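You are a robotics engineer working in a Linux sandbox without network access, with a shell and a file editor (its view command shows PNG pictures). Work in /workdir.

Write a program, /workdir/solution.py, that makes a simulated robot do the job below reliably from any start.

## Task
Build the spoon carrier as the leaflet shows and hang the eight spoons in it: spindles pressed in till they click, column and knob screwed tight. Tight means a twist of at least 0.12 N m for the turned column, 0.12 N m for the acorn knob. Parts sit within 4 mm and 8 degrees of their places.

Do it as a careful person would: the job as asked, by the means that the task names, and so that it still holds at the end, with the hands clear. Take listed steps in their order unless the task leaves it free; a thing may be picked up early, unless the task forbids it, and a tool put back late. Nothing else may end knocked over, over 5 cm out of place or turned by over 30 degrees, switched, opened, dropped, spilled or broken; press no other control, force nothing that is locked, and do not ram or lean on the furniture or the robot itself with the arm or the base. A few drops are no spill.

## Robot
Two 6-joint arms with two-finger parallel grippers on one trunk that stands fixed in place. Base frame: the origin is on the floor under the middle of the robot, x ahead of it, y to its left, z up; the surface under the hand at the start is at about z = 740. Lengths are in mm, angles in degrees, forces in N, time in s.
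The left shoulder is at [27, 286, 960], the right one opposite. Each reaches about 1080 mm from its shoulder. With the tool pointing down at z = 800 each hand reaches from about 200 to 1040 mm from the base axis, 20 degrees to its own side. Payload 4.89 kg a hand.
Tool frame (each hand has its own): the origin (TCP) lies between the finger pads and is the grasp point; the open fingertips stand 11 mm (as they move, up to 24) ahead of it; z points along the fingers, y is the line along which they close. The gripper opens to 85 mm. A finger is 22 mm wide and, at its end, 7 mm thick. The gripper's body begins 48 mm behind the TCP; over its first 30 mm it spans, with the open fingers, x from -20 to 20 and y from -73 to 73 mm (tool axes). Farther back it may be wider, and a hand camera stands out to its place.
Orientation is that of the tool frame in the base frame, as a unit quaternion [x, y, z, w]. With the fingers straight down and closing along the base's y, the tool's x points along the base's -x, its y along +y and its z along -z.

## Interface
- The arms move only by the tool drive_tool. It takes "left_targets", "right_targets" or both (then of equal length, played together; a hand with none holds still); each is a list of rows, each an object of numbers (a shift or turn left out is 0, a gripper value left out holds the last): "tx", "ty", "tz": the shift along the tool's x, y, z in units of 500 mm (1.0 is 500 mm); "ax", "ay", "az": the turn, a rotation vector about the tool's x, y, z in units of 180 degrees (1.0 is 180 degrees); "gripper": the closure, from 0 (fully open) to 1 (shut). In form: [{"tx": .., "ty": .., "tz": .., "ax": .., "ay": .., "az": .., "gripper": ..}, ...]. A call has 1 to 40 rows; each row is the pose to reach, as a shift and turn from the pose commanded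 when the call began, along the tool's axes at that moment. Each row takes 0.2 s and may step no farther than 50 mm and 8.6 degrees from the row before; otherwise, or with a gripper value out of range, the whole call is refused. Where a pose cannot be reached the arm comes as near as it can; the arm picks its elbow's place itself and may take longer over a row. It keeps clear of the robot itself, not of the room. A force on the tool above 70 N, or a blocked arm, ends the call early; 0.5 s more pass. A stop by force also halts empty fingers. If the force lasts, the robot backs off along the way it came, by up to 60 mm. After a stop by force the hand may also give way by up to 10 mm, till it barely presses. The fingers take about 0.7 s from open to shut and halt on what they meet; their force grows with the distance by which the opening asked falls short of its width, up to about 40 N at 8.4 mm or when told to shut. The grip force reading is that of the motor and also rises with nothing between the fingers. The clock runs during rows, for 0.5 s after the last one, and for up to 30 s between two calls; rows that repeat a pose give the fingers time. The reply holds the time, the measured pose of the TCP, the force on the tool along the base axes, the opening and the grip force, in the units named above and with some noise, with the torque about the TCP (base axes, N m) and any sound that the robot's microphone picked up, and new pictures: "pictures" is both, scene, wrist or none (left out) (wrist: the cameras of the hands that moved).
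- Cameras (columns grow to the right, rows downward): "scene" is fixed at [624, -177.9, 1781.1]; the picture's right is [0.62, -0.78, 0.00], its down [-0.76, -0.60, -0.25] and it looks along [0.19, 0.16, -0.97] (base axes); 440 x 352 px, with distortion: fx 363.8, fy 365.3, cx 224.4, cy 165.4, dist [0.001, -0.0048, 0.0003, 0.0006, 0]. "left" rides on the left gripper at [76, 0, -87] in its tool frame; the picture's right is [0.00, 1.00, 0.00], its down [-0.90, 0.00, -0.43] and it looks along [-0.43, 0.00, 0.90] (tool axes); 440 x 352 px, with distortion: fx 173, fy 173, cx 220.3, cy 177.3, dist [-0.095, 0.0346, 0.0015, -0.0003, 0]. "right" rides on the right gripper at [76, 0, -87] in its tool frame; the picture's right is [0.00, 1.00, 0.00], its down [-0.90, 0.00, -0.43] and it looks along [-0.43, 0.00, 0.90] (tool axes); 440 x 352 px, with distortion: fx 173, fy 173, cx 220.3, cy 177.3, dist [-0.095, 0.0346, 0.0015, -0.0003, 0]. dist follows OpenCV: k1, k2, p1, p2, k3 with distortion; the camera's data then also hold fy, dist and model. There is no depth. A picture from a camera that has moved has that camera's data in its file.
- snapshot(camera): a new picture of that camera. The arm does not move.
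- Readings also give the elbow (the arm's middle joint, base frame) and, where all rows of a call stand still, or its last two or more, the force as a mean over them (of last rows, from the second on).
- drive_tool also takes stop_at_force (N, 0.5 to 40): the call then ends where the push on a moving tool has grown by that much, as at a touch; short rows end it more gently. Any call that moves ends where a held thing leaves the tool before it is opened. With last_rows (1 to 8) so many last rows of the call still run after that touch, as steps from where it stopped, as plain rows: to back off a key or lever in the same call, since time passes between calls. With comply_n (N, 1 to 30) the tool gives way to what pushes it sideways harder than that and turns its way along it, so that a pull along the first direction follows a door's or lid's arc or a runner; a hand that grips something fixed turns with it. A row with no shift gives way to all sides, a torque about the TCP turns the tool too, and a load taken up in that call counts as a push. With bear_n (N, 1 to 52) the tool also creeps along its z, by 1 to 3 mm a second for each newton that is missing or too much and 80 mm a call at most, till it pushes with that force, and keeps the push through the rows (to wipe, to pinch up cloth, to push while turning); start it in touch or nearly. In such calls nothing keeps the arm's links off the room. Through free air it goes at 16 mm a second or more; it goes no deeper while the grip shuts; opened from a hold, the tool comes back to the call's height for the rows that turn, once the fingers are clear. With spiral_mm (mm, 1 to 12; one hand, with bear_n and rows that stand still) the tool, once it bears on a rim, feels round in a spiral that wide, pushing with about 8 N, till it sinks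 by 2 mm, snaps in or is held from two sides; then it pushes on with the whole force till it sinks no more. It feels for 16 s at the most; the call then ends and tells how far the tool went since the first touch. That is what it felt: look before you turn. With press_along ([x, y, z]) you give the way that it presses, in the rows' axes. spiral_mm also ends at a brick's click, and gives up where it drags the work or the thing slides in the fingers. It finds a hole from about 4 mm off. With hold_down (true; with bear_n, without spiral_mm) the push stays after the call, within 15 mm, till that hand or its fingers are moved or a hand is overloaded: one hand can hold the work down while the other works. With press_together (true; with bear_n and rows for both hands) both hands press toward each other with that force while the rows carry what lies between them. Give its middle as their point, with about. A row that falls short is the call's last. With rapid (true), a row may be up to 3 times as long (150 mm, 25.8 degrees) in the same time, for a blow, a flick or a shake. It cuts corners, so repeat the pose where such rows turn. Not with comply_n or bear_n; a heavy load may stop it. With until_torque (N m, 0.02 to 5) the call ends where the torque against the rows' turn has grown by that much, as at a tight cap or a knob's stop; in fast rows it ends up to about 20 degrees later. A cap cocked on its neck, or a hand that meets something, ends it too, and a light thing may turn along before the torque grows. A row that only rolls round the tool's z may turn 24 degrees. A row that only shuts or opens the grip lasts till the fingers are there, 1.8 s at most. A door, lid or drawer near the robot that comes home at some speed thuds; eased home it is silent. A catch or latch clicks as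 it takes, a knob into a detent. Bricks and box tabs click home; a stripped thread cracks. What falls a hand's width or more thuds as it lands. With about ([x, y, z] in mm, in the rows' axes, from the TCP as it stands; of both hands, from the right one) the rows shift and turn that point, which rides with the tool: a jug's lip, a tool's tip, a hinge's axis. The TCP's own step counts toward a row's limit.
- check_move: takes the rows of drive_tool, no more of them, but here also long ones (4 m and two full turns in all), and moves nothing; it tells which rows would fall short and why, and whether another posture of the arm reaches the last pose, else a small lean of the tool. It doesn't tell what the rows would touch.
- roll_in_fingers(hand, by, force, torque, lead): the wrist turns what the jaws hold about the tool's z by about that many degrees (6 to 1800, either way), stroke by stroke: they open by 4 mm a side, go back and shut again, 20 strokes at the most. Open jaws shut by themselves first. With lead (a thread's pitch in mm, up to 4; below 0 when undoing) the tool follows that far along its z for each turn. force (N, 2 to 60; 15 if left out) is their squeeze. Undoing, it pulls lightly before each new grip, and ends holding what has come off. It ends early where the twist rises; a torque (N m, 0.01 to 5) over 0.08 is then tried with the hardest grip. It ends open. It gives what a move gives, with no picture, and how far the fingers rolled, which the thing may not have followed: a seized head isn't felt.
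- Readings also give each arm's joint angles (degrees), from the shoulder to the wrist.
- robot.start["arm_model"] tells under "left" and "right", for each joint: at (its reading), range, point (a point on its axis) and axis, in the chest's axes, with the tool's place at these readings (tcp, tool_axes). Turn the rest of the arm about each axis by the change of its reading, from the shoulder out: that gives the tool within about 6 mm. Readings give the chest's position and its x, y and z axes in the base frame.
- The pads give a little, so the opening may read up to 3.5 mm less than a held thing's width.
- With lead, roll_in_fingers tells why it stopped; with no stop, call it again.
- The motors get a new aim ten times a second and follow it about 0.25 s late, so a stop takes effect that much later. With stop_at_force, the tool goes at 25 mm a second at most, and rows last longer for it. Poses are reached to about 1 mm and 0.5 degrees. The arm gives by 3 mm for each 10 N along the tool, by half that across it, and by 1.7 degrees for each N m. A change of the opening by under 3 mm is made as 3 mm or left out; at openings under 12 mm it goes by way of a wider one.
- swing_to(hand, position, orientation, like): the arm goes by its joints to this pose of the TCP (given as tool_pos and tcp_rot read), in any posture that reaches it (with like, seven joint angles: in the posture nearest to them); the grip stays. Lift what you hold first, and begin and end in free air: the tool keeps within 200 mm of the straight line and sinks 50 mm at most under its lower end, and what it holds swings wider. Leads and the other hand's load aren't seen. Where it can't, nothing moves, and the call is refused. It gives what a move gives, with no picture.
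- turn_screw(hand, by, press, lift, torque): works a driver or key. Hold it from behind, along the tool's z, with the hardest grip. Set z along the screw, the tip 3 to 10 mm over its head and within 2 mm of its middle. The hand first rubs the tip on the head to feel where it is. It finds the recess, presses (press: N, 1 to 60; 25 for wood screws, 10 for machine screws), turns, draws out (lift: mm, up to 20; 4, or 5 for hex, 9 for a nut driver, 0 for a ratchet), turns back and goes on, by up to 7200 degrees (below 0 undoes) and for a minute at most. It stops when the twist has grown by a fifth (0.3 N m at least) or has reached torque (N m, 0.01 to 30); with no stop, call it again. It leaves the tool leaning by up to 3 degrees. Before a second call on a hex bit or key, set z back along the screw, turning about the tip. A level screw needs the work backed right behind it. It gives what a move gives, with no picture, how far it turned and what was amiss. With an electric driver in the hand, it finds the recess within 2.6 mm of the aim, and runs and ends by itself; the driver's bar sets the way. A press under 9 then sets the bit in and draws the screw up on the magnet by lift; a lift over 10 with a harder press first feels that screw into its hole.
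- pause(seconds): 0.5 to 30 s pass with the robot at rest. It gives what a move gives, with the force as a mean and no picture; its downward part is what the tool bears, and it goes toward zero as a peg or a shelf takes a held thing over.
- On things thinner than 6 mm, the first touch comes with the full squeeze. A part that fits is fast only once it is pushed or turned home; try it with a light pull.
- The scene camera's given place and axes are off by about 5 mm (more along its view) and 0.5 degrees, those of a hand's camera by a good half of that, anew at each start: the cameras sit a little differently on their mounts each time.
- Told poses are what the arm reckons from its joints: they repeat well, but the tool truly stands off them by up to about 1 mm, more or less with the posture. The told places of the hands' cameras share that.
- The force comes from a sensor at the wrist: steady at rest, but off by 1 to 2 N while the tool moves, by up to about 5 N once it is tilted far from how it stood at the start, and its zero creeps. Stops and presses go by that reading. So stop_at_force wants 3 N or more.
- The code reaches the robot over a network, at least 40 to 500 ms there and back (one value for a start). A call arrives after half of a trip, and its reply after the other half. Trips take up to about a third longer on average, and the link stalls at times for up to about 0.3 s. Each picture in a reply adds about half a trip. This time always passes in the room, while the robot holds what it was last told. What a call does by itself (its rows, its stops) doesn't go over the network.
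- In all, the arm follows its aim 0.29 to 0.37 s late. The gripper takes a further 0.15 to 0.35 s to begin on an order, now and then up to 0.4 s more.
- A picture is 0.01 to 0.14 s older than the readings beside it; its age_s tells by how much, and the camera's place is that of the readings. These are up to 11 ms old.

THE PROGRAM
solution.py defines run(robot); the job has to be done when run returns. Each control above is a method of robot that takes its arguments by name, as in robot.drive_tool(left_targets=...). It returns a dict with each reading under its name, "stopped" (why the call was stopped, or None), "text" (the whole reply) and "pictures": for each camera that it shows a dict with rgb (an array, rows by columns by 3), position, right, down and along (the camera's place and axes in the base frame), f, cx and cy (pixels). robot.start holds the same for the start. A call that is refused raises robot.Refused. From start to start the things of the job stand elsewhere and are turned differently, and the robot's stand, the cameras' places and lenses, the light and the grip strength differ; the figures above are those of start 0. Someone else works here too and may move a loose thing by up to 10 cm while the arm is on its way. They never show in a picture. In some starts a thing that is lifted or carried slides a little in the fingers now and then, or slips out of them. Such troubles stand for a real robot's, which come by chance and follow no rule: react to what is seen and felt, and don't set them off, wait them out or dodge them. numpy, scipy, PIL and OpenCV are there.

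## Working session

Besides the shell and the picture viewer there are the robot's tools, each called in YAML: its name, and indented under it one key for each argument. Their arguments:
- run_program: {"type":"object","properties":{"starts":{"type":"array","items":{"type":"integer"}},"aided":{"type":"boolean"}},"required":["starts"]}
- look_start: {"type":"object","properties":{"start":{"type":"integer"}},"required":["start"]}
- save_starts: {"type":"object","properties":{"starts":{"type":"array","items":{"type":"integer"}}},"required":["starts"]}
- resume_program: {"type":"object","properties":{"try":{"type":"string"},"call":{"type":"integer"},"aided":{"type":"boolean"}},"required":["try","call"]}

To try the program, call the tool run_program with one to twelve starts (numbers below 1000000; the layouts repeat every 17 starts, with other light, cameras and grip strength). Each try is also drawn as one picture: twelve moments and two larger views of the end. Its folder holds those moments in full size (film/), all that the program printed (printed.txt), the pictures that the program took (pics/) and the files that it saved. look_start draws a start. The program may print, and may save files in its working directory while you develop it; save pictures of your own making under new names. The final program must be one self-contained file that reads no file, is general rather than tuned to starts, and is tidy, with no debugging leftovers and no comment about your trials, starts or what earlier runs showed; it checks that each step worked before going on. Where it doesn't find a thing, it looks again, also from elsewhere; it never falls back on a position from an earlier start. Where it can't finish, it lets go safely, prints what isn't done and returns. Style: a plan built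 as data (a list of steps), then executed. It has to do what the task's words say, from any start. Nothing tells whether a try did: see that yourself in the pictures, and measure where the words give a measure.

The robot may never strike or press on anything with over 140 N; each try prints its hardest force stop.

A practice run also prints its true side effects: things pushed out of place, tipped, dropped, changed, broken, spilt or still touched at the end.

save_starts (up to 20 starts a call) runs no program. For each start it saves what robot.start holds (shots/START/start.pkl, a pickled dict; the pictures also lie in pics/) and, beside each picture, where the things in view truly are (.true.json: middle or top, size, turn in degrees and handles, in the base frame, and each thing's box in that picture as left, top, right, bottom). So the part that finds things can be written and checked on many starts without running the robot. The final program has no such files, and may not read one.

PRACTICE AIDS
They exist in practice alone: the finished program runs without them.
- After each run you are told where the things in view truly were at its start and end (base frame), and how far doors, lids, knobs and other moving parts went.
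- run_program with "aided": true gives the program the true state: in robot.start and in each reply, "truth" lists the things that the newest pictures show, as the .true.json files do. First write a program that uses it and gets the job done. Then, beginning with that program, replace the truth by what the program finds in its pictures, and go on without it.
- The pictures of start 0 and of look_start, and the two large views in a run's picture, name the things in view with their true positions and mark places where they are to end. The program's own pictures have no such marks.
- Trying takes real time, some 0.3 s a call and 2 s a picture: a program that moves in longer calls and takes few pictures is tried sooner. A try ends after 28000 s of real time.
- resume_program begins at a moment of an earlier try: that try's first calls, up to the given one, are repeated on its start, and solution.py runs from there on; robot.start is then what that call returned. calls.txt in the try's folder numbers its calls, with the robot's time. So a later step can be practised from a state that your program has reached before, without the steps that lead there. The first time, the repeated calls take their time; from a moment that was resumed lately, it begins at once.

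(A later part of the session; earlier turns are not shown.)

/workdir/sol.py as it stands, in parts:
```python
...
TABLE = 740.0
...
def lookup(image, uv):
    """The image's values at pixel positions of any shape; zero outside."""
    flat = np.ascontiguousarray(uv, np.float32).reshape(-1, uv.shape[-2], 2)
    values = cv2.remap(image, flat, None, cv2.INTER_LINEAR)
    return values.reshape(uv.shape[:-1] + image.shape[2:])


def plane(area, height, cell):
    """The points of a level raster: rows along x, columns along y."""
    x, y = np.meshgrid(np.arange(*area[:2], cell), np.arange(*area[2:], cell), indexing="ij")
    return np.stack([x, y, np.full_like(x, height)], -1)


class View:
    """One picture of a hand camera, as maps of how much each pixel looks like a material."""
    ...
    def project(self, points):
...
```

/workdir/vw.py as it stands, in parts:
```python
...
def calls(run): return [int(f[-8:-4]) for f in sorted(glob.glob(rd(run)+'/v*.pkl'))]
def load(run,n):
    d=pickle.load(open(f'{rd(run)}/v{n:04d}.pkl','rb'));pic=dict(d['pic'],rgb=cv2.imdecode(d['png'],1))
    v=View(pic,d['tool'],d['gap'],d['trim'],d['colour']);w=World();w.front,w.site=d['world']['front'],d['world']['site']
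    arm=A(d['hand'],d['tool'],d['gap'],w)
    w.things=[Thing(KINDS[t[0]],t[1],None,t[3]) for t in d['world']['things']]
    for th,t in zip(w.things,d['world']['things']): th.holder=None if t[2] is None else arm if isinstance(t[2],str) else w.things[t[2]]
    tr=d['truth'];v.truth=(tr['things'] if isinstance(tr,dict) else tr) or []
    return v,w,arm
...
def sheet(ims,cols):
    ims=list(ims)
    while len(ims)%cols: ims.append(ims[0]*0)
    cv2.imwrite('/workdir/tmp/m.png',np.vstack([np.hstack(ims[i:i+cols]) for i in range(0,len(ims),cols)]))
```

```bash
cd /workdir; export OMP_NUM_THREADS=1; cat > c1.py <<'E'
from vw import *
run=sys.argv[1]
ns=calls(run)[:4]; vs=[load(run,n)[0] for n in ns]
ims=[]
for v in vs:
    ims+= [v.picture['rgb'][...,::-1].copy()]
for v in vs:
    ims+= [cv2.cvtColor((v.maps['table']*v.open*255).astype(np.uint8),cv2.COLOR_GRAY2BGR)]
    print(v.table_colour*100)
sheet(ims,4)
E
python c1.py 034_start112
```

```text
[120.3  99.6  80.2]
[120.6  99.5  80. ]
[121.5  99.2  79.4]
[106.  105.5  88. ]
```

View /workdir/tmp/m.png

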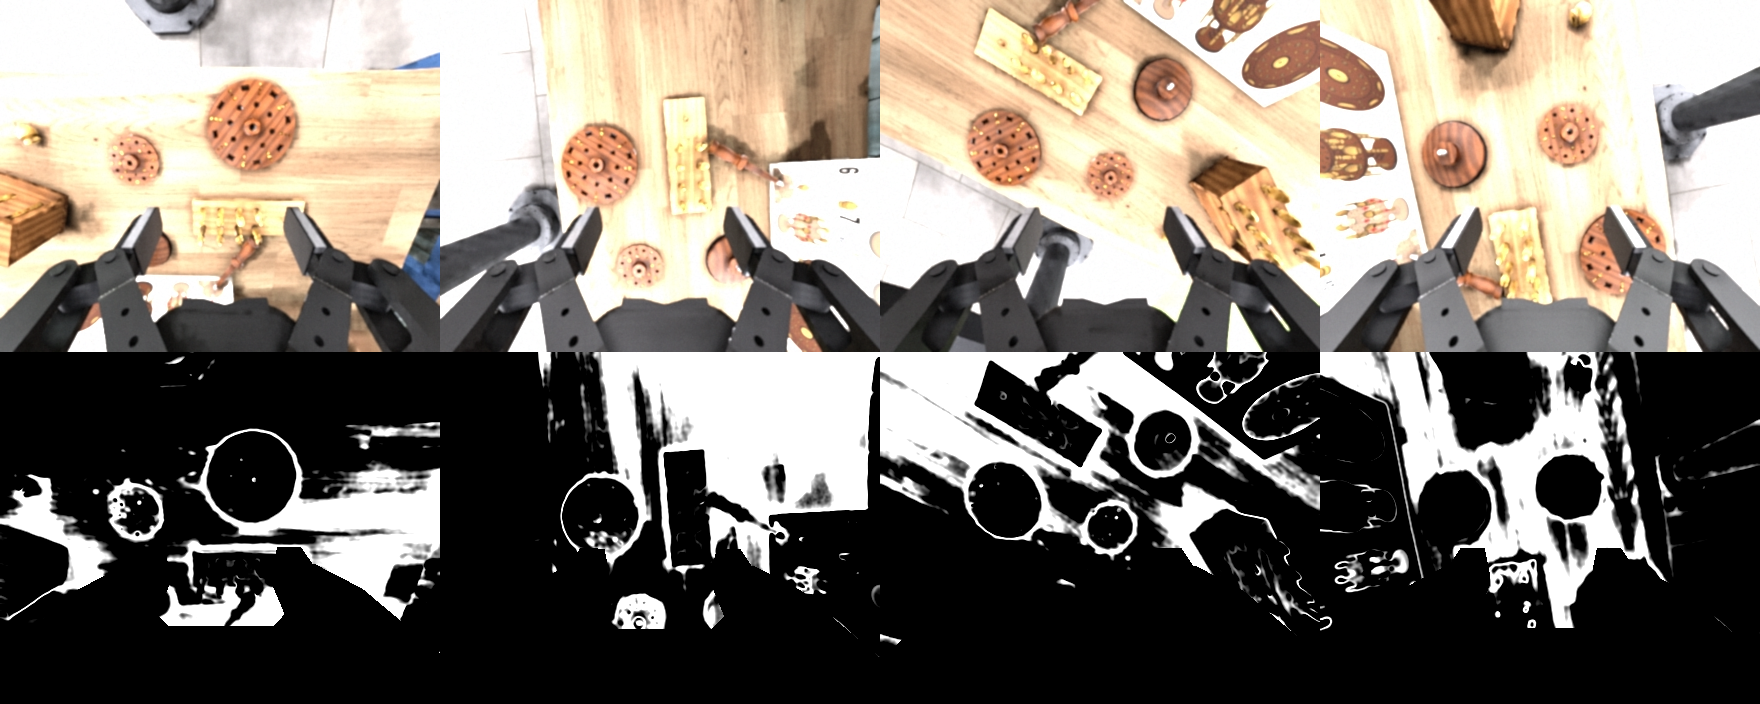

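```bash
cd /workdir; export OMP_NUM_THREADS=1; ls shots | wc -l; ls shots | sort -n | tr '\n' ' '; cat > c2.py <<'E'
from vw import *
rows=[]
for r in sorted(glob.glob('/workdir/runs/*')):
    ns=calls(r)[:8]
    if len(ns)<8: continue
    out={}
    for n in ns:
        try: d=pickle.load(open(f'{r}/v{n:04d}.pkl','rb'))
        except Exception as e: continue
        pic=dict(d['pic'],rgb=cv2.imdecode(d['png'],1))
        v=View(pic,d['tool'],d['gap'])
        uv=v.project(plane((640,1080,-650,700),TABLE,10)); s=lookup(v.rgb,uv)[lookup(v.open,uv)>.9]
        if len(s): out.setdefault(d['hand'],[]).append((np.median(s,0),(s.max(1)>252).mean()))
    for h,o in out.items(): rows.append((np.mean([a[1] for a in o]),os.path.basename(r),h,np.mean([a[0] for a in o],0)))
rows.sort(key=lambda r:-r[0])
print(len(rows))
for r in rows[:25]: print(f'{r[0]:.2f}',*r[1:])
print(np.percentile([r[3][1] for r in rows],[0,2,10,25,50,75,90,98,100]))
rows.sort(key=lambda r:r[3][1])
for r in rows[:6]: print(f'{r[0]:.2f}',*r[1:])
E
python c2.py
```

```text
17
0 1 2 3 4 5 6 7 8 9 10 11 12 13 14 15 16 Traceback (most recent call last):
  File "/workdir/c2.py", line 4, in <module>
    ns=calls(r)[:8]
       ~~~~~^^^
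  File "/workdir/vw.py", line 11, in calls
    def calls(run): return [int(f[-8:-4]) for f in sorted(glob.glob(rd(run)+'/v*.pkl'))]
                            ~~~^^^^^^^^^^
ValueError: invalid literal for int() with base 10: '4/v0'
```

```bash
cd /workdir; cat src/e_fit.py; cat src/d_parts.py
```

```text
# ---------------------------------------------------------------- finding and measuring

def in_sight(view, points, others):
    """Which of the points none of the other things hides."""
    rays = points[:, None] + unit(view.eye - points)[:, None] * np.arange(4, 130, 5)[:, None]
    return distance(others, rays, 1).min(1) > 0


def fit(layers, start, views, spread, about, others=()):
    """Moves a model till its outlines and studs lie on the pictures; returns its pose and a score.

    spread holds the uncertainty of the three shifts and three turns in the frame about.
    """
    spread = np.array(spread, float)
    free = spread > 0
    mean, cover = np.zeros(free.sum()), np.eye(free.sum())

    def poses(guesses):
        full = np.zeros((len(guesses), 6))
        full[:, free] = guesses * spread[free]
        return about @ pose(full[:, :3]) @ spin(full[:, 3:]) @ inverse(about) @ start

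    for sigma, reach in ((2.2, 2.4), (1.2, 1.5), (0.7, 1.1)):
        now, probes = poses(mean[None])[0], []
        for view, layer in itertools.product(views, layers):
            if layer.pieces:
                points, offsets, normals = view.outline(moved(layer.pieces, now))
            else:
                points, offsets, normals = apply(now, layer.spots), np.zeros((len(layer.spots), 2)), None
            if not len(points):
                continue
            seen = (lookup(view.open, (view.project(points) + offsets)[None])[0] > 0.9) & in_sight(view, points, others)
            if seen.sum() >= 4:
                probes.append((view, blur(view.maps[layer.material], sigma if layer.pieces else sigma - 0.6),
                               apply(inverse(now), points[seen]), offsets[seen],
                               None if normals is None else normals[seen] * reach, layer.weight * seen.mean()))
        if not probes:
            return start, 0.0
        evidence = sum(probe[-1] for probe in probes)

        def score(guesses):
            total, candidates = 0, poses(guesses)
            for view, image, points, offsets, across, weight in probes:
                uv = view.project(apply(candidates, points)) + offsets
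                value = lookup(image, uv) if across is None else lookup(image, uv - across) - lookup(image, uv + across)
                total = total + weight * value.mean(1)
            return total / evidence

        for _ in range(6):
            guesses = RANDOM.multivariate_normal(mean, cover, 50 * len(mean))
            best = guesses[np.argsort(0.004 * dot(guesses, guesses) - score(guesses))[:6 * len(mean)]]
            cover = 0.3 * cover + 0.7 * (best - mean).T @ (best - mean) / len(best)
            mean = best.mean(0)
        cover = 2 * cover + 0.002 * np.eye(len(mean))
    return poses(mean[None])[0], float(score(mean[None])[0]) * min(1, evidence / (0.4 * min(len(views), 4)))


def upright(T):
    return slant(T[..., :3, 2]) < 45


def fit_level(kind, start, views, others):
    """Fits a thing that rests on a level surface."""
    level = pose(at(start @ kind.middle)) @ turn(Z, bearing(start[:3, 1]) - 90)
    return fit(kind.layers, start, views, kind.slack, level, others)


def fit_freely(kind, start, views, others):
    """Fits a thing that may lie or lean in any way."""
    spread = (3, 3, 7, 5, 5, 20 * bool(kind.period)) if kind.slender else (8, 8, 12, 8, 8, 7 * bool(kind.period))
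    return fit(kind.layers, start, views, spread, start @ kind.middle, others)


def level_map(views, material, raster):
    """How much each point of a raster looks like a material, over all views that show it."""
    total = weight = 0
    for view in views:
        uv = view.project(raster)
        share = lookup(view.open, uv) * unit(view.eye - raster)[..., 2] ** 6
        total, weight = total + share * lookup(view.maps[material], uv), weight + share
    return (total / (weight + 0.02)).astype(np.float32)


def template(pieces, half, cell, rim):
    """Weights that compare a body, seen from above, with a rim around it."""
    inside = np.zeros((2 * half + 1,) * 2, np.uint8)
    for piece in pieces:
        hull = cv2.convexHull(((piece[:, 1::-1] / cell + half) * 16).round().astype(np.int32))
        cv2.fillConvexPoly(inside, hull, 1, shift=4)
    depth, away = (cv2.distanceTransform(mask, cv2.DIST_L2, 3) * cell for mask in (inside, 1 - inside))
    band, border = (depth > 0) & (depth < 4 * rim), (away > 0) & (away < rim)
    return (band / band.sum() - border / border.sum()).astype(np.float32)


def search(kind, views, others, area, rests, family=()):
    """The likeliest pose of a thing that rests within an area of the table, and its score."""
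    cell, rim = (2.0, 7) if kind.material == "boxwood" else (3.0, 9)
    distinct = ({"walnut", "boxwood"}, {"walnut", "pine"})
    alike = [thing for thing in others if {kind.material, thing.kind.material} not in distinct]
    bare = [view.without(alike) for view in views]
    guesses = []
    for rest in rests:
        pieces = moved(kind.layers[0].pieces, rest)
        half = int((norm(np.concatenate(pieces)[:, :2]).max() + rim) / cell) + 2
        level = 0 if kind is LEAFLET else pieces[0][:, 2].max() if upright(rest) else at(rest)[2]
        raster = plane(np.add(area, np.multiply([-1, 1, -1, 1], half * cell)), TABLE + level, cell)
        image = level_map(bare, kind.material, raster)
        period = kind.period if upright(rest) else 360
        yaws = np.zeros(1) if period < 90 else np.arange(-period / 2, period / 2, max(3, 200 / half))
        scores = np.array([cv2.matchTemplate(image, template(moved(pieces, turn(Z, yaw)), half, cell, rim),
                                             cv2.TM_CCORR) for yaw in yaws])
        nudges = turn(Z, [-15, 0, 15]) if period == 45 else shift(X, [-20, 0, 20]) if kind is COLUMN else [pose()]
        for _ in range(4):
            k, i, j = np.unravel_index(scores.argmax(), scores.shape)
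            place = pose(raster[i + half, j + half] - level * Z) @ turn(Z, yaws[k])
            guesses += [(scores[k, i, j], place @ nudge @ rest) for nudge in nudges]
            similar = np.abs(wrap(yaws - yaws[k], max(period, 90))) < 40
            scores[similar, max(i - 10, 0):i + 11, max(j - 10, 0):j + 11] = -1
    best = max(score for score, _ in guesses)
    fits = [fit_level(kind, T, views, [*others, *family]) + (score,)
            for score, T in guesses if score >= min(best, 0.6 * best)]
    return max(fits, key=lambda f: f[1] + f[2] / 2)[:2]


def rods(kind, views, area):
    """Guesses for a slender thing in any pose: straight runs in space that show its material in all views."""
    cell = 3.0 if area[3] - area[2] < 400 else 5.0
    space = np.array([plane(area, TABLE + height, cell) for height in np.arange(3, 210, cell)])
    total, weight = 0, 0.7
    for view in views:
        width = int(45 * view.picture["f"] / (view.eye[2] - TABLE)) | 1
        narrow = cv2.morphologyEx(blur(view.maps[kind.material].clip(0), 1), cv2.MORPH_TOPHAT, np.ones((width, width)))
        uv = view.project(space)
        total, weight = total + lookup(narrow * view.open, uv), weight + lookup(view.open, uv)
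    volume = total / weight
    middles = space.reshape(-1, 3)[np.argsort(volume, None)[-2400::4]]
    heading, lean = grid(np.arange(0, 360, 7.5), np.arange(0, 91, 10))
    frames = turn(Z, heading) @ turn(Y, lean)
    along = np.linspace(-0.45, 0.45, 9)[:, None] * kind.length * frames[:, None, :3, 2]
    cells = ((middles[:, None, None] + along - space[0, 0, 0]) / cell)[..., [2, 0, 1]]
    scores = map_coordinates(volume, np.moveaxis(cells, -1, 0), order=0).mean(-1)
    guesses = []
    for _ in range(3):
        i, k = np.unravel_index(scores.argmax(), scores.shape)
        rolls = (0, 60, 120) if kind.period else (0,)
        guesses += [pose(middles[i]) @ frames[k] @ turn(Y, end) @ turn(Z, roll) @ inverse(kind.middle)
                    for end in (0, 180) for roll in rolls]
        scores[norm(middles - middles[i]) < kind.length / 6] = -1
    return guesses


def filled(kind, T, views, others):
    """The share of a thing's axis that shows its material."""
    axis = apply(T, np.outer(np.linspace(0.06, 0.88, 12) * kind.length, Z))
    shown = seen = 0
    for view in views:
        uv = view.project(axis)[None]
        visible = in_sight(view, axis, others) * lookup(view.open, uv)[0]
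        shown += visible @ (lookup(blur(view.maps[kind.material], 0.8), uv)[0] / 0.2).clip(0, 1)
        seen += visible.sum()
    return shown / max(seen, 12)


def front_edge(views, things):
    """A frame on the table's front edge, its x pointing onto the table."""
    cell = 4.0
    raster = plane((500, 760, -500, 500), TABLE, cell)
    step = np.diff(blur(level_map([view.without(things) for view in views], "table", raster), 1.5), axis=0)
    xs, slopes = grid(np.arange(540, 720, 2.0), np.linspace(-0.2, 0.2, 41))
    rows = (xs[:, None] + slopes[:, None] * raster[0, :, 1] - raster[0, 0, 0]) / cell - 0.5
    best = lookup(step, np.stack(np.broadcast_arrays(np.arange(step.shape[1]), rows), -1)).sum(1).argmax()
    return pose((xs[best], 0, TABLE)) @ turn(Z, -np.degrees(np.arctan(slopes[best])))


# ---------------------------------------------------------------- the things

@dataclass
class Layer:
    """What is seen of one material: the outline of convex pieces, or small spots."""
    material: str
    pieces: list = field(default_factory=list)
    spots: np.ndarray = None
    weight: float = 1.0


@dataclass
class Grasp:
    """The tool's pose in a part's frame, the width gripped and the opening to come with.

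    Only a firm grasp will do for setting the part into the carrier.
    """
    pose: np.ndarray
    width: float
    opening: float
    cost: float = 0
    firm: bool = True


@dataclass(eq=False)
class Kind:
    """A sort of thing.

    solids: upright blocks that contain it (half length, half width, radius around them, bottom, top; x, y if not 0).
    slack: how far a fit may shift and turn it at rest; sure: the score from which it counts as seen.
    rests: its poses above a point of the table; period: the turn after which it looks the same (0: any).
    """
    name: str
    layers: list
    solids: list
    slack: tuple
    sure: float
    rests: list = field(default_factory=lambda: [pose()])
    period: float = 0
    grasps: list = field(default_factory=list)

    def __post_init__(self):
        self.material = self.layers[0].material
        self.pieces = [piece for layer in self.layers for piece in layer.pieces]
        points = np.concatenate(self.pieces)
        self.points = points[np.unique((points // 11).astype(int), axis=0, return_index=True)[1]]
        self.length = points[:, 2].max()
        self.middle = shift(Z, self.length / 2)
        self.size = norm(points - at(self.middle)).max()
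        self.slender = self.length > 2 * norm(points[:, :2]).max()
        self.turns = turn(Z, np.arange(0, 360, self.period or 15))


@dataclass(eq=False)
class Thing:
    """A thing where it was last known to be; one that stands in another moves with it."""
    kind: Kind
    local: np.ndarray
    holder: object = None
    lost: bool = False
    seen_by: set = field(default_factory=set)

    @property
    def pose(self):
        return self.local if self.holder is None else self.holder.pose @ self.local

    @property
    def middle(self):
        return at(self.pose @ self.kind.middle)

    @property
    def root(self):
        return self.holder.root if isinstance(self.holder, Thing) else self

    def put(self, T, holder=None, lost=False):
        self.local, self.holder, self.lost = T if holder is None else inverse(holder.pose) @ T, holder, lost


@dataclass(eq=False)
class Seat:
    """A place for a part in a holder, or on the table if there is none.

    The part comes in from rise above it, can first touch at depth above it, and is in within play of it.
    Once let go, it slides on down by sink.
    """
    holder: Thing
    local: np.ndarray
    rise: float = 40
    depth: float = 8
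    play: float = 20
    sink: float = 0

    @property
    def pose(self):
        return self.local if self.holder is None else self.holder.pose @ self.local

    @property
    def in_carrier(self):
        return self.holder is not None and self.holder.root.kind is FOOT


def distance(things, points, far):
    """From each point to the nearest of the things, up to far."""
    flat = points.reshape(-1, 3)
    out, far = np.full(len(flat), np.inf), np.broadcast_to(far, points.shape[:-1]).ravel()
    low = flat[:, 2] - far
    for thing in things:
        T = thing.pose
        near = np.flatnonzero(low < apply(T, thing.kind.points)[:, 2].max() + 10)
        near = near[norm(flat[near] - thing.middle) < thing.kind.size + far[near]]
        if not len(near):
            continue
        local = (flat[near] - at(T)) @ T[:3, :3]
        for length, width, radius, bottom, top, *centre in thing.kind.solids:
            beside = (norm((np.abs(local[:, :2] - (centre or 0)) - (length, width)).clip(0)) - radius).clip(0)
            over = np.maximum(bottom - local[:, 2], local[:, 2] - top).clip(0)
            out[near] = np.minimum(out[near], np.hypot(beside, over))
    return np.minimum(out, far).reshape(points.shape[:-1])


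def lathe(*profile, squash=1.0):
    """The convex pieces of a turned body from its (height, radius) pairs."""
    count = 4 * int(max(4, max(r for _, r in profile) / 6))
    return [np.concatenate([ring(r, s, count) for s, r in np.linspace(a, b, 2 + int(abs(b[0] - a[0]) / 12))])
            * [squash, 1, 1] for a, b in zip(profile, profile[1:])]


def slab(xs, ys, zs):
    """A box as one convex piece, with points along its edges."""
    limits = (xs, ys, zs)
    return [np.concatenate([corners(*[np.linspace(*r, 2 + int((r[1] - r[0]) / 10)) if i == k else r
                                      for i, r in enumerate(limits)]) for k in range(3)])]


def moved(pieces, *poses):
    return [apply(T, piece) for T in poses for piece in pieces]


def circles(radii, height, start):
    return np.concatenate([ring(r, height, 8, start) for r in radii])


def lying(height, length):
    """The rest of a thing on its side, with its -x up."""
    return shift(Z, height) @ turn(Y, 90) @ shift(Z, -length / 2)


def grasp(tilt, height, width, ahead, aside=0, room=16, **more):
    """The part's axis, at height, passes through (aside, 0, ahead) of a tool that leans from it by tilt."""
    return Grasp(shift(Z, height) @ turn(Y, tilt) @ DOWN @ pose((-aside, 0, -ahead)), width, width + room, **more)


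def side_grasps(height, width, depth, cost, firm=False):
    """Grasps of a lying part with fingers that reach only depth below its axis, if need be with their corners."""
    holds = []
    for tilt, sign in itertools.product((35, 46, 58, 72, 88, 108, 128, 145), (-1, 1)):
        sine, cosine = np.sin(np.radians(tilt)), np.cos(np.radians(tilt))
        aside = max(11 - (depth - min(0.6 * depth, 3) * sine) / abs(cosine), 0)
        ahead = fingertip(width) - (depth - (11 - aside) * abs(cosine)) / sine
        holds.append(grasp(tilt * sign, height, width, ahead, aside * np.sign(sign * cosine), room=10 + depth / 2,
                           cost=cost + abs(tilt - 55) / 30 + aside / 4, firm=firm))
    return holds


def askew(holds, height, angle):
    """The same grasps of a lying part, turned either way about the vertical."""
    turns = shift(Z, height) @ turn(X, [-angle, angle]) @ shift(Z, -height)
    return [replace(hold, pose=T @ hold.pose, cost=hold.cost + 8) for hold in holds for T in turns]


def either_way(holds):
    """The grasps, and the same ones with the hand's camera on the other side."""
    return holds + [replace(hold, pose=hold.pose @ turn(Z, 180), cost=hold.cost + 4) for hold in holds]


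def hub_grasps(*tilts):
    return [grasp(t, 12 + abs(t) / 33, 30, 23.7, -np.clip(t / 2, -9, 9), cost=abs(t - tilts[0]) / 15) for t in tilts]


FOOT = Kind(
    "foot",
    [Layer("walnut", lathe((7.5, 58.6), (12.5, 58.6)) + lathe((12.5, 20), (36, 20))),
     Layer("paper", lathe((36, 4), (52, 4)), weight=0.5)],
    solids=[(0, 0, 62, 0, 14), (0, 0, 20, 0, 36), (0, 0, 4, 0, 52)], slack=(4, 4, 0, 0, 0, 0), sure=0.27,
    grasps=[grasp(t, 29, 40, 12, -4 * np.sign(t), room=20, cost=abs(t) / 30) for t in (0, 15, 28, 40, -15, -28)])

COLUMN = Kind(
    "column",
    [Layer("walnut", lathe((0, 15), (9, 15), (15, 11), (22, 12.5), (31, 13.3), (40, 12.8), (52, 10.5), (62, 9.5),
                           (66, 11), (68, 10), (76, 15), (79, 15), (79, 7), (141, 7), (141, 5.2), (162, 5.2))),
     Layer("paper", lathe((162, 4), (177, 4)), weight=0.2)],
    solids=[(0, 0, 15, 0, 79), (0, 0, 7, 79, 141), (0, 0, 5, 141, 177)], slack=(12, 4, 5, 0, 5, 4), sure=0.22,
    rests=[lying(15, 177), lying(28, 177)],
    grasps=[hold for height, width, cost in ((34, 27, 0), (102, 14, 1), (152, 10.5, 6), (170, 9, 8), (6, 30, 6))
            for depth in (12.5, 7.5)
            for hold in side_grasps(height, width, depth, cost + 0.5 * (12.5 - depth), firm=height == 34)])

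SLOTTED = Kind(
    "slotted wheel",
    [Layer("walnut", lathe((0, 82.5), (10, 82.5)) + lathe((10, 15), (22, 15))),
     Layer("brass", spots=circles((60, 68, 76), 10.5, 22.5))],
    solids=[(0, 0, 83, 0, 10), (0, 0, 15, 0, 22)], slack=(4, 4, 0, 0, 0, 7), sure=0.33, period=45,
    grasps=hub_grasps(33, 27, 42, 0))

SMALL = Kind(
    "small wheel",
    [Layer("walnut", lathe((0, 52), (10, 52)) + lathe((10, 15), (22, 15))),
     Layer("brass", spots=circles((28, 44), 10.5, 0))],
    solids=[(0, 0, 52, 0, 10), (0, 0, 15, 0, 22)], slack=(4, 4, 0, 0, 0, 7), sure=0.33, period=45,
    grasps=hub_grasps(0, 14, 28, -14))

SPINDLE = Kind(
    "spindle",
    [Layer("boxwood", lathe((0, 4.5), (10, 4.5), (10, 6.5), (14, 5.5), (24, 7), (38, 4.5), (44, 6.5), (48, 4.5),
                            (52, 6.2), (58, 6.2), (61, 5), (61, 3.1), (66, 3.1), (69, 1.5)))],
    solids=[(0, 0, 6.5, 0, 61), (0, 0, 3, 61, 69)], slack=(4, 3, 0, 0, 0, 7), sure=0.21, rests=[lying(7, 69)],
    grasps=[grasp(t, 52, 12.5, 12.5, room=10, cost=abs(t) / 20) for t in (0, -10, 10, -20, 20, -30)]
    + side_grasps(50, 12.5, 5.5, 1) + side_grasps(24, 14, 5.5, 2) + side_grasps(10, 13, 5.5, 5)
    + [Grasp(shift(Z, 34.5) @ turn(X, 90) @ pose((aside, 0, 4.5 - fingertip(68))), 68, 80, 10 + abs(aside) / 3, False)
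       for aside in (0, -7, 7)])

KNOB = Kind(
    "knob",
    [Layer("boxwood", lathe((0, 12), (4, 12), (4, 8.5), (6, 8.5), (12.5, 13.5), (21.5, 13.5), (30, 8.8), (34, 2),
                            (38, 2)))],
    solids=[(0, 0, 13.6, 0, 29), (0, 0, 6, 29, 38)], slack=(4, 4, 0, 0, 0, 15), sure=0.22,
    rests=[pose(), lying(13.3, 38)],
    grasps=[grasp(t, 17, 27, 15, cost=abs(t) / 15) for t in (0, 15, -15)]
    + side_grasps(17, 27, 11.5, 0) + side_grasps(17, 27, 7, 3) + askew(side_grasps(17, 27, 8, 3), 17, 20))

BOWL = np.concatenate([ring(r, 0, 20)[:, [2, 0, 1]] * (1, 16.2, 21.8) + (8.2 * np.sqrt(1 - r * r) - 5.7, 0, 108.7)
                       for r in (1, 0.85, 0.55)])

# The hollow faces the spoon's -x. Fingers slide off the bowl's back, so they take the bowl only from that side.
SPOON = Kind(
    "spoon",
    [Layer("boxwood", slab((-2.3, 2.3), (-6.3, 6.3), (1, 86)) + slab((-2.3, 2.3), (-10.5, 10.5), (86, 90)) + [BOWL])],
    solids=[(0, 4, 2.4, 0, 86), (0, 12, 4.1, 86, 130, -1.7, 0)], slack=(5, 3, 0, 0, 0, 4), sure=0.24, period=360,
    rests=[lying(2.5, 130), shift(Z, 4.3) @ turn(Y, -1.5) @ lying(0, 130) @ turn(Z, 180)],
    grasps=either_way([grasp(t, 108, 31, 12, 2, room=13, cost=abs(t + 5) / 20) for t in (-5, 6, -14, -22, -30, -38)]
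                      + [replace(hold, pose=shift(X, -4.5) @ hold.pose)
                         for hold in side_grasps(109, 31, 6, 2, firm=True) if hold.pose[0, 2] > 0]
                      + side_grasps(20, 12.5, 2, 3) + side_grasps(66, 12.5, 2, 3)))

BLOCK = Kind(
    "spindle block", [Layer("pine", slab((-120, 120), (-41.5, 41.5), (0, 15.5)))],
    solids=[(120, 42, 0, 0, 16), (0, 0, 5, 0, 28, -80, 0)], slack=(4, 4, 0, 0, 0, 3), sure=0.22, period=180)

RACK = Kind(
    "spoon rack", [Layer("cherry", slab((-48.4, 48.4), (-120.2, 120.2), (0, 109)))],
    solids=[(49, 121, 0, 0, 109)], slack=(4, 4, 0, 0, 0, 3), sure=0.17, period=180)

LEAFLET = Kind(
    "leaflet",
    [Layer("paper", slab((0, 3), (-210, 210), (0, 40)), weight=0.3),
     Layer("paper", slab((0, 3), (-210, 210), (0, 300)))],
    solids=[(4, 212, 0, 0, 310)], slack=(5, 35, 0, 0, 0, 2), sure=0.2, rests=[turn(Y, 30)], period=180)

DISCS = (FOOT, SLOTTED, SMALL)
EIGHTHS = np.arange(8) * 45.0

# For each part: its holder in the carrier, its seats there, and their rise, depth and play.
ASSEMBLY = {
    COLUMN: (FOOT, [shift(Z, 41)], 32, 11, 4),
    SLOTTED: (FOOT, [shift(Z, 114.5)], 120, 98, 14),
    SPINDLE: (SLOTTED, pose(ring(41.5, 0, 8, 22.5)), 86, 10, 4.5),
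    SMALL: (SLOTTED, [shift(Z, 61)], 60, 37, 4),
    KNOB: (FOOT, [shift(Z, 207)], 28, 6, 3),
    SPOON: (SLOTTED, turn(Z, EIGHTHS) @ pose((-70.5, 0, -76)), 106, 86, 15),
}

# The same for the parts that come standing in a holder; a spoon's hollow faces its -x.
SUPPLY = {
    SPINDLE: (BLOCK, pose(corners([-15, 23, 61, 99], [-21, 21], [7])), 82, 9, 4),
    SPOON: (RACK, pose(corners([-28, 28], [-84, -28, 28, 84], [24])), 108, 85, 15),
}
```

```bash
cd /workdir; export OMP_NUM_THREADS=1; sed -i 's/    ns=calls(r)\[:8\]/    try: ns=calls(r)[:8]\n    except Exception: continue/' c2.py; python c2.py; ls runs | wc -l; du -sh runs; df -h . | tail -1
```

```text
155
0.64 034_start112 left [253.8 228.3 181.4]
0.06 033_start95 right [203.8 167.3 132.1]
0.02 028_start75 right [199.6 177.6 152.8]
0.01 029_start75 right [205.5 182.7 157.1]
0.00 029_start78 right [182.8 144.8 109.9]
0.00 025_start36 left [172.9 139.6 106.9]
0.00 034_start117 left [172.9 142.5 112.8]
0.00 028_start78 right [182.9 144.9 109.9]
0.00 029_start78 left [171.3 138.6 104.2]
0.00 028_start78 left [171.3 138.4 104.1]
0.00 029_start72 right [198.2 172.1 137.3]
0.00 028_start72 right [198.1 172.1 137.2]
0.00 025_start36 right [187.  164.3 136.4]
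0.00 033_start100 right [176.5 155.3 129.6]
0.00 027_start66 right [167.5 142.1 118.4]
0.00 029_start69 right [176.6 149.8 120.5]
0.00 034_start107 left [169.1 141.1 111.7]
0.00 028_start69 right [176.5 149.8 120.6]
0.00 033_start96 right [177.7 143.5 113.2]
0.00 027_start56 right [188.8 156.3 122.5]
0.00 029_start68 right [171.8 131.5  99.4]
0.00 028_start68 right [172.  131.5  99.4]
0.00 032_start94 left [172.1 145.7 110.6]
0.00 025_start38 left [149.8 113.7  84.4]
0.00 033_start103 right [164.8 136.4 108.6]
[ 91.3 101.9 112.4 117.6 130.4 142.2 154.5 172.1 228.3]
0.00 029_start71 left [112.8  91.3  68.1]
0.00 028_start71 left [113.3  91.9  68.6]
0.00 025_start39 left [118.2  95.4  70.3]
0.00 034_start113 left [123.2 101.8  80. ]
0.00 032_start91 left [130.7 102.8  78.3]
0.00 034_start109 left [119.9 103.6  85.2]
118
5.1G	runs
/dev/vda        252G  6.6G   75G   9% /
```

```bash
cd /workdir; cat src/f_plan.py
```

```text
# ---------------------------------------------------------------- planning

BACK_OFF = 45.0
REGRASP = 3.0


class World:
    """What is known of the table: its things, its front edge and where the carrier is to stand."""

    def __init__(self):
        self.things, self.front, self.site = [], None, None

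    def all(self, kind):
        return [thing for thing in self.things if thing.kind is kind]

    def one(self, kind):
        return self.all(kind)[0]

    def mounted(self, kind):
        return [thing for thing in self.all(kind) if thing.holder is self.one(ASSEMBLY[kind][0])]

    def carrier(self):
        """The part by which the carrier is best seen from above."""
        return self.one(SLOTTED if self.mounted(SLOTTED) else FOOT)

    def update(self, thing, T):
        """Takes over a measured pose; the foot follows the wheel that stands over it."""
        if thing.holder is not None:
            thing.holder.put(pose((at(T) - at(thing.pose)) * (1, 1, 0)) @ thing.holder.pose)
        if upright(T) and upright(thing.pose):
            period = thing.kind.period or 1
            T = T @ turn(Z, period * round(bearing((inverse(T) @ thing.pose)[:3, 0]) / period))
        thing.put(T, thing.holder, thing.lost)

    def seats(self, table, kind):
        """The empty seats for a kind of part, out of ASSEMBLY or SUPPLY."""
        holder, places, *lengths = table[kind]
        taken = [at(part.local) for part in self.all(kind) if part.holder is self.one(holder)]
        return [Seat(self.one(holder), local, *lengths) for local in places
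                if all(norm(place - at(local)) > 12 for place in taken)]

    def without(self, *things):
        return [thing for thing in self.things if thing not in things]

    def inland(self, points):
        """How far each point lies behind the table's front edge."""
        return (points - at(self.front)) @ self.front[:3, 0]

    def room(self, tools, links, gap, but=(), load=None, far=30.0):
        """For each tool pose: the room between arm and things, and that over the table."""
        spheres = hand_spheres(gap)
        if load is not None:
            points = apply(load.local, load.kind.points)
            spheres, but = np.r_[spheres, np.c_[points, np.full(len(points), 2)]], (*but, load)
        centres = np.concatenate([apply(tools, spheres[:, :3]), links], -2)
        radii = np.r_[spheres[:, 3], np.full(links.shape[-2], LINK_RADIUS)]
        room = distance(self.without(*but), centres, radii + far) - radii
        return room.min(-1), (centres[..., 2] - radii).min(-1) - TABLE

    def price(self, hand, tools, gap, but=(), load=None, wanted=10.0):
        """The cost of each series of tool poses; endless where one is out of reach or touches something."""
        stand = posture(hand, tools)
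        cost = np.full(len(tools), np.inf)
        able = stand.possible.all(1) & (np.ptp(stand.roll, axis=1) < 90)
        if able.any():
            room, height = (a.min(1) for a in self.room(tools[able], stand.links[able], gap, but, load, wanted))
            ease = stand.strain[able].max(1) + np.abs(stand.roll[able, 0]) / 300
            cost[able] = np.where((room > 0.8) & (height > 0.3), ease + 5 * (1 - room / wanted) ** 2, np.inf)
        return cost

    def route(self, hand, start, goal, gap, load=None):
        """Rows of tool poses that lead from start to goal through free air, with a load kept over the table."""
        ends = np.array([start, goal])
        stand = posture(hand, ends)
        if not stand.possible[1]:
            raise Trouble("a pose is out of reach")
        at_ends = np.minimum(*self.room(ends, stand.links, gap, load=load))
        for margin, count, inland in ((24, 0, 70), (24, 160, 70), (14, 240, 40), (6, 500, 15), (4, 700, -200)):
            ways = [detour(hand, start, goal) for _ in range(count)] or [ends]
            for way in sorted(ways, key=lambda way: travelled(way).sum()):
                if not posture(hand, way[1:]).possible.all():
                    continue
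                if load is not None and self.inland(at(way)).min() < min(*self.inland(at(ends)), inland):
                    continue
                legs = [between(hand, a, b, 7, 2.4) for a, b in zip(way, way[1:])]
                poses = np.concatenate([[start], *legs])
                gone = np.r_[0, travelled(poses).cumsum()]
                stand = posture(hand, poses)
                if not stand.possible[gone > 20].all() or np.abs(np.diff(stand.roll)).max() > 30:
                    continue
                room = np.minimum(*self.room(poses, stand.links, gap, load=load))
                need = np.minimum(at_ends[0] + 0.15 * gone, at_ends[1] + 0.15 * (gone[-1] - gone))
                if (room > np.minimum(need - 1.5, margin)).all():
                    return thin(poses, room, np.cumsum([len(leg) for leg in legs]))
        raise Trouble("no free way was found")


def travelled(poses):
    """The length of each step between poses, a degree counting as 2 mm."""
    steps = inverse(poses[:-1]) @ poses[1:]
    return np.hypot(norm(at(steps)), 2 * norm(rotation_vector(steps)))


def detour(hand, start, goal):
    """A random way over one or two waypoints that lie higher or nearer to the robot."""
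    shares = RANDOM.uniform(0, 1, 1) if RANDOM.random() < 0.3 else (RANDOM.uniform(-0.3, 0.4, 2) + (0, 0.9)).clip(0, 1)
    turned = np.sort(np.where(RANDOM.random(len(shares)) < 0.6, shares, RANDOM.random(len(shares))))
    points, top = between(hand, start, goal, shares=turned), RANDOM.uniform(800, 1130)
    for point, share in zip(points, shares):
        place = at(start) + share * (at(goal) - at(start))
        home = unit((shoulder(hand) - place) * (1, 1, 0))
        pull, stray, lean = RANDOM.random(3) < (0.4, 0.3, 0.3)
        place += pull * RANDOM.uniform(0, 160) * home + stray * RANDOM.normal(0, 70, 3)
        place[2] = max(place[2], top + RANDOM.normal(0, 20))
        point[:] = pose(place, (turn(np.cross(Z, home), lean * RANDOM.uniform(0, 30)) @ point)[:3, :3])
    return np.array([start, *points, goal])


def thin(poses, room, stops):
    """Picks rows out of a fine path: shorter ones where there is little room, and a rest at each corner."""
    steps = inverse(poses[:-1]) @ poses[1:]
    shares = np.maximum(norm(at(steps)) / 43, norm(rotation_vector(steps)) / 7.6) / np.clip(room[1:] / 28, 0.35, 1)
    rows, filled = [], 0
    for i, share in enumerate(shares):
        if filled + share > 1 and filled:
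            rows, filled = rows + [poses[i]], 0
        filled += share
        if i + 1 in stops:
            rows, filled = rows + [poses[i + 1]] * 2, 0
    return np.array(rows)


@dataclass
class Move:
    """One part brought to one seat: take and give are its turns about its own axis at the two ends."""
    hand: str
    part: Thing
    grasp: Grasp
    take: np.ndarray
    seat: Seat
    give: np.ndarray


def seat_of(part):
    """The place that a part is in now, as a seat."""
    in_hole = part.kind in SUPPLY and abs(part.pose[2, 2]) > 0.5
    return Seat(part.holder, part.local, *SUPPLY[part.kind][2:] if in_hole else ())


def handling(world, kind, seats, but, grasps=None, hands=HANDS):
    """Costs and best turns, by hand, grasp and seat, of taking a part from a seat or setting it there."""
    grasps = grasps or kind.grasps
    parts = (np.array([seat.pose for seat in seats])[:, None] @ kind.turns).reshape(-1, 1, 4, 4)
    rises = np.repeat([seat.rise for seat in seats], len(kind.turns))
    exacting = np.repeat([seat.in_carrier for seat in seats], len(kind.turns))
    costs = np.full((len(hands), len(grasps), len(parts)), np.inf)
    for (i, hand), (j, hold) in itertools.product(enumerate(hands), enumerate(grasps)):
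        tools = parts @ hold.pose
        able = np.flatnonzero((slant(-tools[:, 0, :3, 2]) < 95) & (np.abs(tools[:, 0, 2, 1]) < 0.6)
                              & (hold.firm | ~exacting))
        for gap in (hold.opening, hold.width):
            if len(able):
                poses = (tools[able] @ shift(Z, np.linspace(0, -BACK_OFF, 4)) if gap == hold.opening
                         else shift(Z, np.outer(rises[able], (0, 0.3, 0.65, 1))) @ tools[able])
                cost = world.price(hand, poses, gap, but)
                costs[i, j, able] = cost if gap == hold.opening else np.maximum(cost, costs[i, j, able])
                able = able[np.isfinite(cost)]
        costs[i, j] += hold.cost / 2
    costs = costs.reshape(len(hands), len(grasps), len(seats), len(kind.turns))
    return costs.min(-1), costs.argmin(-1)


def free_spots(world, part, rest, count=30):
    """Seats on the bare table, near the carrier, for a part that rests in a given way."""
    x, y, yaw = grid(np.arange(670, 900, 25), np.arange(-500, 501, 25), [0] if upright(rest) else EIGHTHS)
    places = pose(np.stack([x, y, np.full(len(x), TABLE)], -1)) @ turn(Z, yaw) @ rest
    points = apply(places, part.kind.points)
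    room = distance(world.without(part), points, 80).min(1)
    room = np.minimum(room, norm((points - world.site)[..., :2]).min(1) - 105)
    inland = world.inland(points).min(1)
    free = (room > 22) & (inland > 40)
    cost = (50 - room).clip(0) / 10 + (160 - inland).clip(0) / 50 + norm(at(places) - world.site) / 150
    cost += RANDOM.uniform(0, 2, len(cost))
    return [Seat(None, places[i]) for i in np.argsort(cost) if free[i]][:count]


def resting_places(world, part):
    """Seats where a part can wait: empty ones in the holder that it came in, and spots of the table."""
    seats = world.seats(SUPPLY, part.kind) if part.kind in SUPPLY else []
    if part.kind is SPOON:
        sink = 40 * (part.pose[2, 0] > 0.5)  # One that lies on its face is held by the handle and goes in half way.
        seats = [Seat(seat.holder, shift(Z, sink) @ seat.local @ turn(Z, angle), seat.rise - sink, seat.depth - sink,
                      seat.play, sink) for seat in seats for angle in (0, 180)]
    return seats + [seat for rest in part.kind.rests for seat in free_spots(world, part, rest)]


def plan_move(world, parts, seats, hand_in_use):
    """The next move that brings one of the parts to one of the seats, by way of resting places if need be."""
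    kind, hands = parts[0].kind, list(HANDS)
    if not seats:
        raise Trouble(f"there is no free place for the {kind.name}")
    takes, take_turns = (np.concatenate(a, -1) for a in zip(*[handling(world, kind, [seat_of(p)], [p]) for p in parts]))
    takes += np.not_equal(hands, hand_in_use)[:, None, None]
    gives, give_turns = handling(world, kind, seats, parts if len(parts) == 1 else ())
    costs = takes[..., None] + gives[..., None, :]
    pairs = costs.min((0, 1))

    def remoteness(pair):
        hand = hands[costs[:, :, pair[0], pair[1]].min(1).argmin()]
        return norm(at(seats[pair[1]].pose) - shoulder(hand))

    matched = [pair for pair in zip(*linear_sum_assignment(pairs.clip(0, 30) ** 2)) if pairs[pair] < np.inf]
    p, s = max(matched, key=remoteness) if matched else (takes.min((0, 1)).argmin(), 0)
    direct = costs[..., p, s]
    rests = resting_places(world, parts[p]) if direct.min() > 12 else []
    if rests:
        waits, wait_turns = handling(world, kind, rests, [parts[p]])
        finish = gives.min(-1, keepdims=True)
        for _ in range(3):
            onward = (waits + finish).min((0, 1)) + REGRASP
            finish = np.minimum(finish, (waits + onward).min(-1, keepdims=True))
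        indirect = takes[..., p, None] + waits + onward
        if indirect.min() < direct.min():
            h, g, r = np.unravel_index(indirect.argmin(), indirect.shape)
            return Move(hands[h], parts[p], kind.grasps[g], kind.turns[take_turns[h, g, p]],
                        rests[r], kind.turns[wait_turns[h, g, r]])
    if not matched:
        return None
    h, g = np.unravel_index(direct.argmin(), direct.shape)
    return Move(hands[h], parts[p], kind.grasps[g], kind.turns[take_turns[h, g, p]],
                seats[s], kind.turns[give_turns[h, g, s]])


def plan_drag(world, part):
    """A hand, its pose with the shut fingertips on a lying part, and a pull that brings the part into the open."""
    others, points = world.without(part), apply(part.pose, part.kind.points)
    aside, length = grid(np.arange(0, 360, 22.5), (40, 80, 140))
    pulls = length[:, None] * turn(Z, bearing(part.pose[:3, 2]) + aside)[:, :3, 0]
    swept = points + pulls[:, None, None] * np.linspace(0, 1, 11)[:, None, None]
    caught = (distance(others, swept + 2 * Z, 1) == 0).mean(-1)
    ends = swept[:, -1]
    openness = np.min([distance(others, ends + height * Z, 110).mean(1) for height in (50, 105)], 0)
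    takes = handling(world, part.kind, [Seat(None, T) for T in pose(pulls) @ part.pose], [part])[0].min((0, 1))
    merit = openness / 12 - takes.clip(0, 20) / 2 - (length + ends[..., 0].max(1).clip(900)) / 50
    rolls_away = np.abs(np.sin(np.radians(aside))) * (not part.kind.period)
    merit += RANDOM.uniform(0, 1, len(pulls)) - 8 * rolls_away
    merit -= 30 * (caught.max(1) - caught[:, 0]) + (60 - world.inland(ends).min(1)).clip(0) / 3
    share, around, lean, roll = grid((0.15, 0.5, 0.8), np.arange(0, 360, 22.5), (0, 22, 42, 58), (0, 90, 180, 270))
    spots = apply(part.pose, np.outer(share * part.kind.length, Z))
    spots[:, 2] = [points[norm((points - spot)[:, :2]) < 14, 2].max(initial=spot[2]) for spot in spots]
    edge = np.outer(np.where(roll % 180, 7, 11) * (lean > 0), X) + fingertip(0) * Z
    tools = pose(spots) @ turn(Z, around) @ turn(Y, lean) @ DOWN @ pose(edge * (1, 1, -1)) @ turn(Z, roll)
    options = []
    for hand in HANDS:
        cost = world.price(hand, tools[:, None] @ shift(Z, np.linspace(0, -BACK_OFF, 4)), 0, [part])
        cost += lean / 30 + np.abs(share - 0.5) * 2
        for i in np.argsort(cost)[:min(40, np.isfinite(cost).sum())]:
            ways = pose(pulls[:, None] * np.linspace(0.2, 1, 5)[:, None]) @ tools[i]
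            total = cost[i] + world.price(hand, ways, 0, [part]) / 2 - merit
            options.append((total.min(), hand, tools[i], pulls[total.argmin()]))
    if not any(np.isfinite(option[0]) for option in options):
        raise Trouble(f"no hand gets at the {part.kind.name}")
    return min(options, key=lambda option: option[0])[1:]


def in_the_way(world, places):
    """For each loose part: whether it lies too near to a carrier at each of the places."""
    needed = {COLUMN: 80, SLOTTED: 72, SMALL: 78, KNOB: 112}
    outlines = {part: apply(part.pose, part.kind.points) for part in world.things if part.kind in needed}
    return {part: norm((points - places[..., None, :])[..., :2]).min(-1) < needed[part.kind]
            for part, points in outlines.items()}


def choose_site(world):
    """A place for the carrier that both hands reach, clear of the holders and of as many parts as can be."""
    foot = world.one(FOOT)
    places = np.r_[[at(foot.pose)], corners(np.arange(660, 830, 8), np.arange(-240, 241, 8), [TABLE])]
    reach = np.max([norm((places - shoulder(hand))[:, :2]) for hand in HANDS], 0)
    cost = ((reach - 770).clip(0) / 32) ** 2 + 1.0 * (np.arange(len(places)) > 0)
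    cost += ((88 - world.inland(places)).clip(0) / 8) ** 2
    for kind, wanted in ((RACK, 165), (BLOCK, 150), (LEAFLET, 220)):
        cost += ((wanted - distance(world.all(kind), places + 5 * Z, wanted)) / 25) ** 2
    return places[(cost + 1.5 * sum(in_the_way(world, places).values())).argmin()]


def viewpoint(world, hand, now, thing, earlier=(), load=None):
    """A tool pose from which the hand's camera sees a thing well, and from another side than before."""
    target = thing.middle
    near = 150 + 0.55 * min(thing.kind.size, 130)
    around, lean, heading, far = grid(EIGHTHS, (6, 18, 30, 42), EIGHTHS, (near, near + 45, near + 100))
    rays = pose(target) @ turn(Z, around) @ turn(Y, lean) @ turn(Z, heading - around) @ DOWN @ shift(Z, -far)
    tools = rays @ turn(Y, 9) @ pose(-CAMERA)
    gaps = (85, 45, 0) if load is None else (30,)
    cost = np.max([world.price(hand, tools[:, None], gap, load=load, wanted=28) for gap in gaps], 0)
    cost += lean / 20 + (far - near) / 60
    sight = target + (at(rays) - target)[:, None] * np.linspace(0.05, 0.7, 14)[:, None]
    others = [other for other in world.without(load) if other.root is not thing.root]
    cost += 5 * (1 - distance(others, sight, 25).min(1) / 25)
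    for view in earlier:
        cost += 0.2 * (30 - np.degrees(np.arccos((rays[:, :3, 2] @ unit(target - view.eye)).clip(-1, 1)))).clip(0)
    cost += norm(at(tools) - at(now)) / 400 + norm(rotation_vector(inverse(now) @ tools)) / 100
    if not np.isfinite(cost.min()):
        raise Trouble(f"the {hand} hand can't get a look at the {thing.kind.name}")
    return tools[cost.argmin()]
```

```bash
cd /workdir; export OMP_NUM_THREADS=1; cat > c3.py <<'E'
from vw import *
run=sys.argv[1]
ns=calls(run)[:4]; vs=[load(run,n)[0] for n in ns]
ims=[]
for v in vs:
    uv=v.project(plane((640,1080,-650,700),TABLE,2)); s=lookup(v.rgb,uv)[lookup(v.open,uv)>.9]
    for a,b in ((2,0),(2,1)):
        h=np.histogram2d(s[:,b],s[:,a],bins=256,range=((0,256),(0,256)))[0]
        ims.append(cv2.resize(cv2.cvtColor((np.log1p(h)*60).clip(0,255).astype(np.uint8)[::-1],cv2.COLOR_GRAY2BGR),None,fx=1.5,fy=1.5))
sheet(ims[::2]+ims[1::2],4)
E
python c3.py 034_start112
```

```text
(no output)
```

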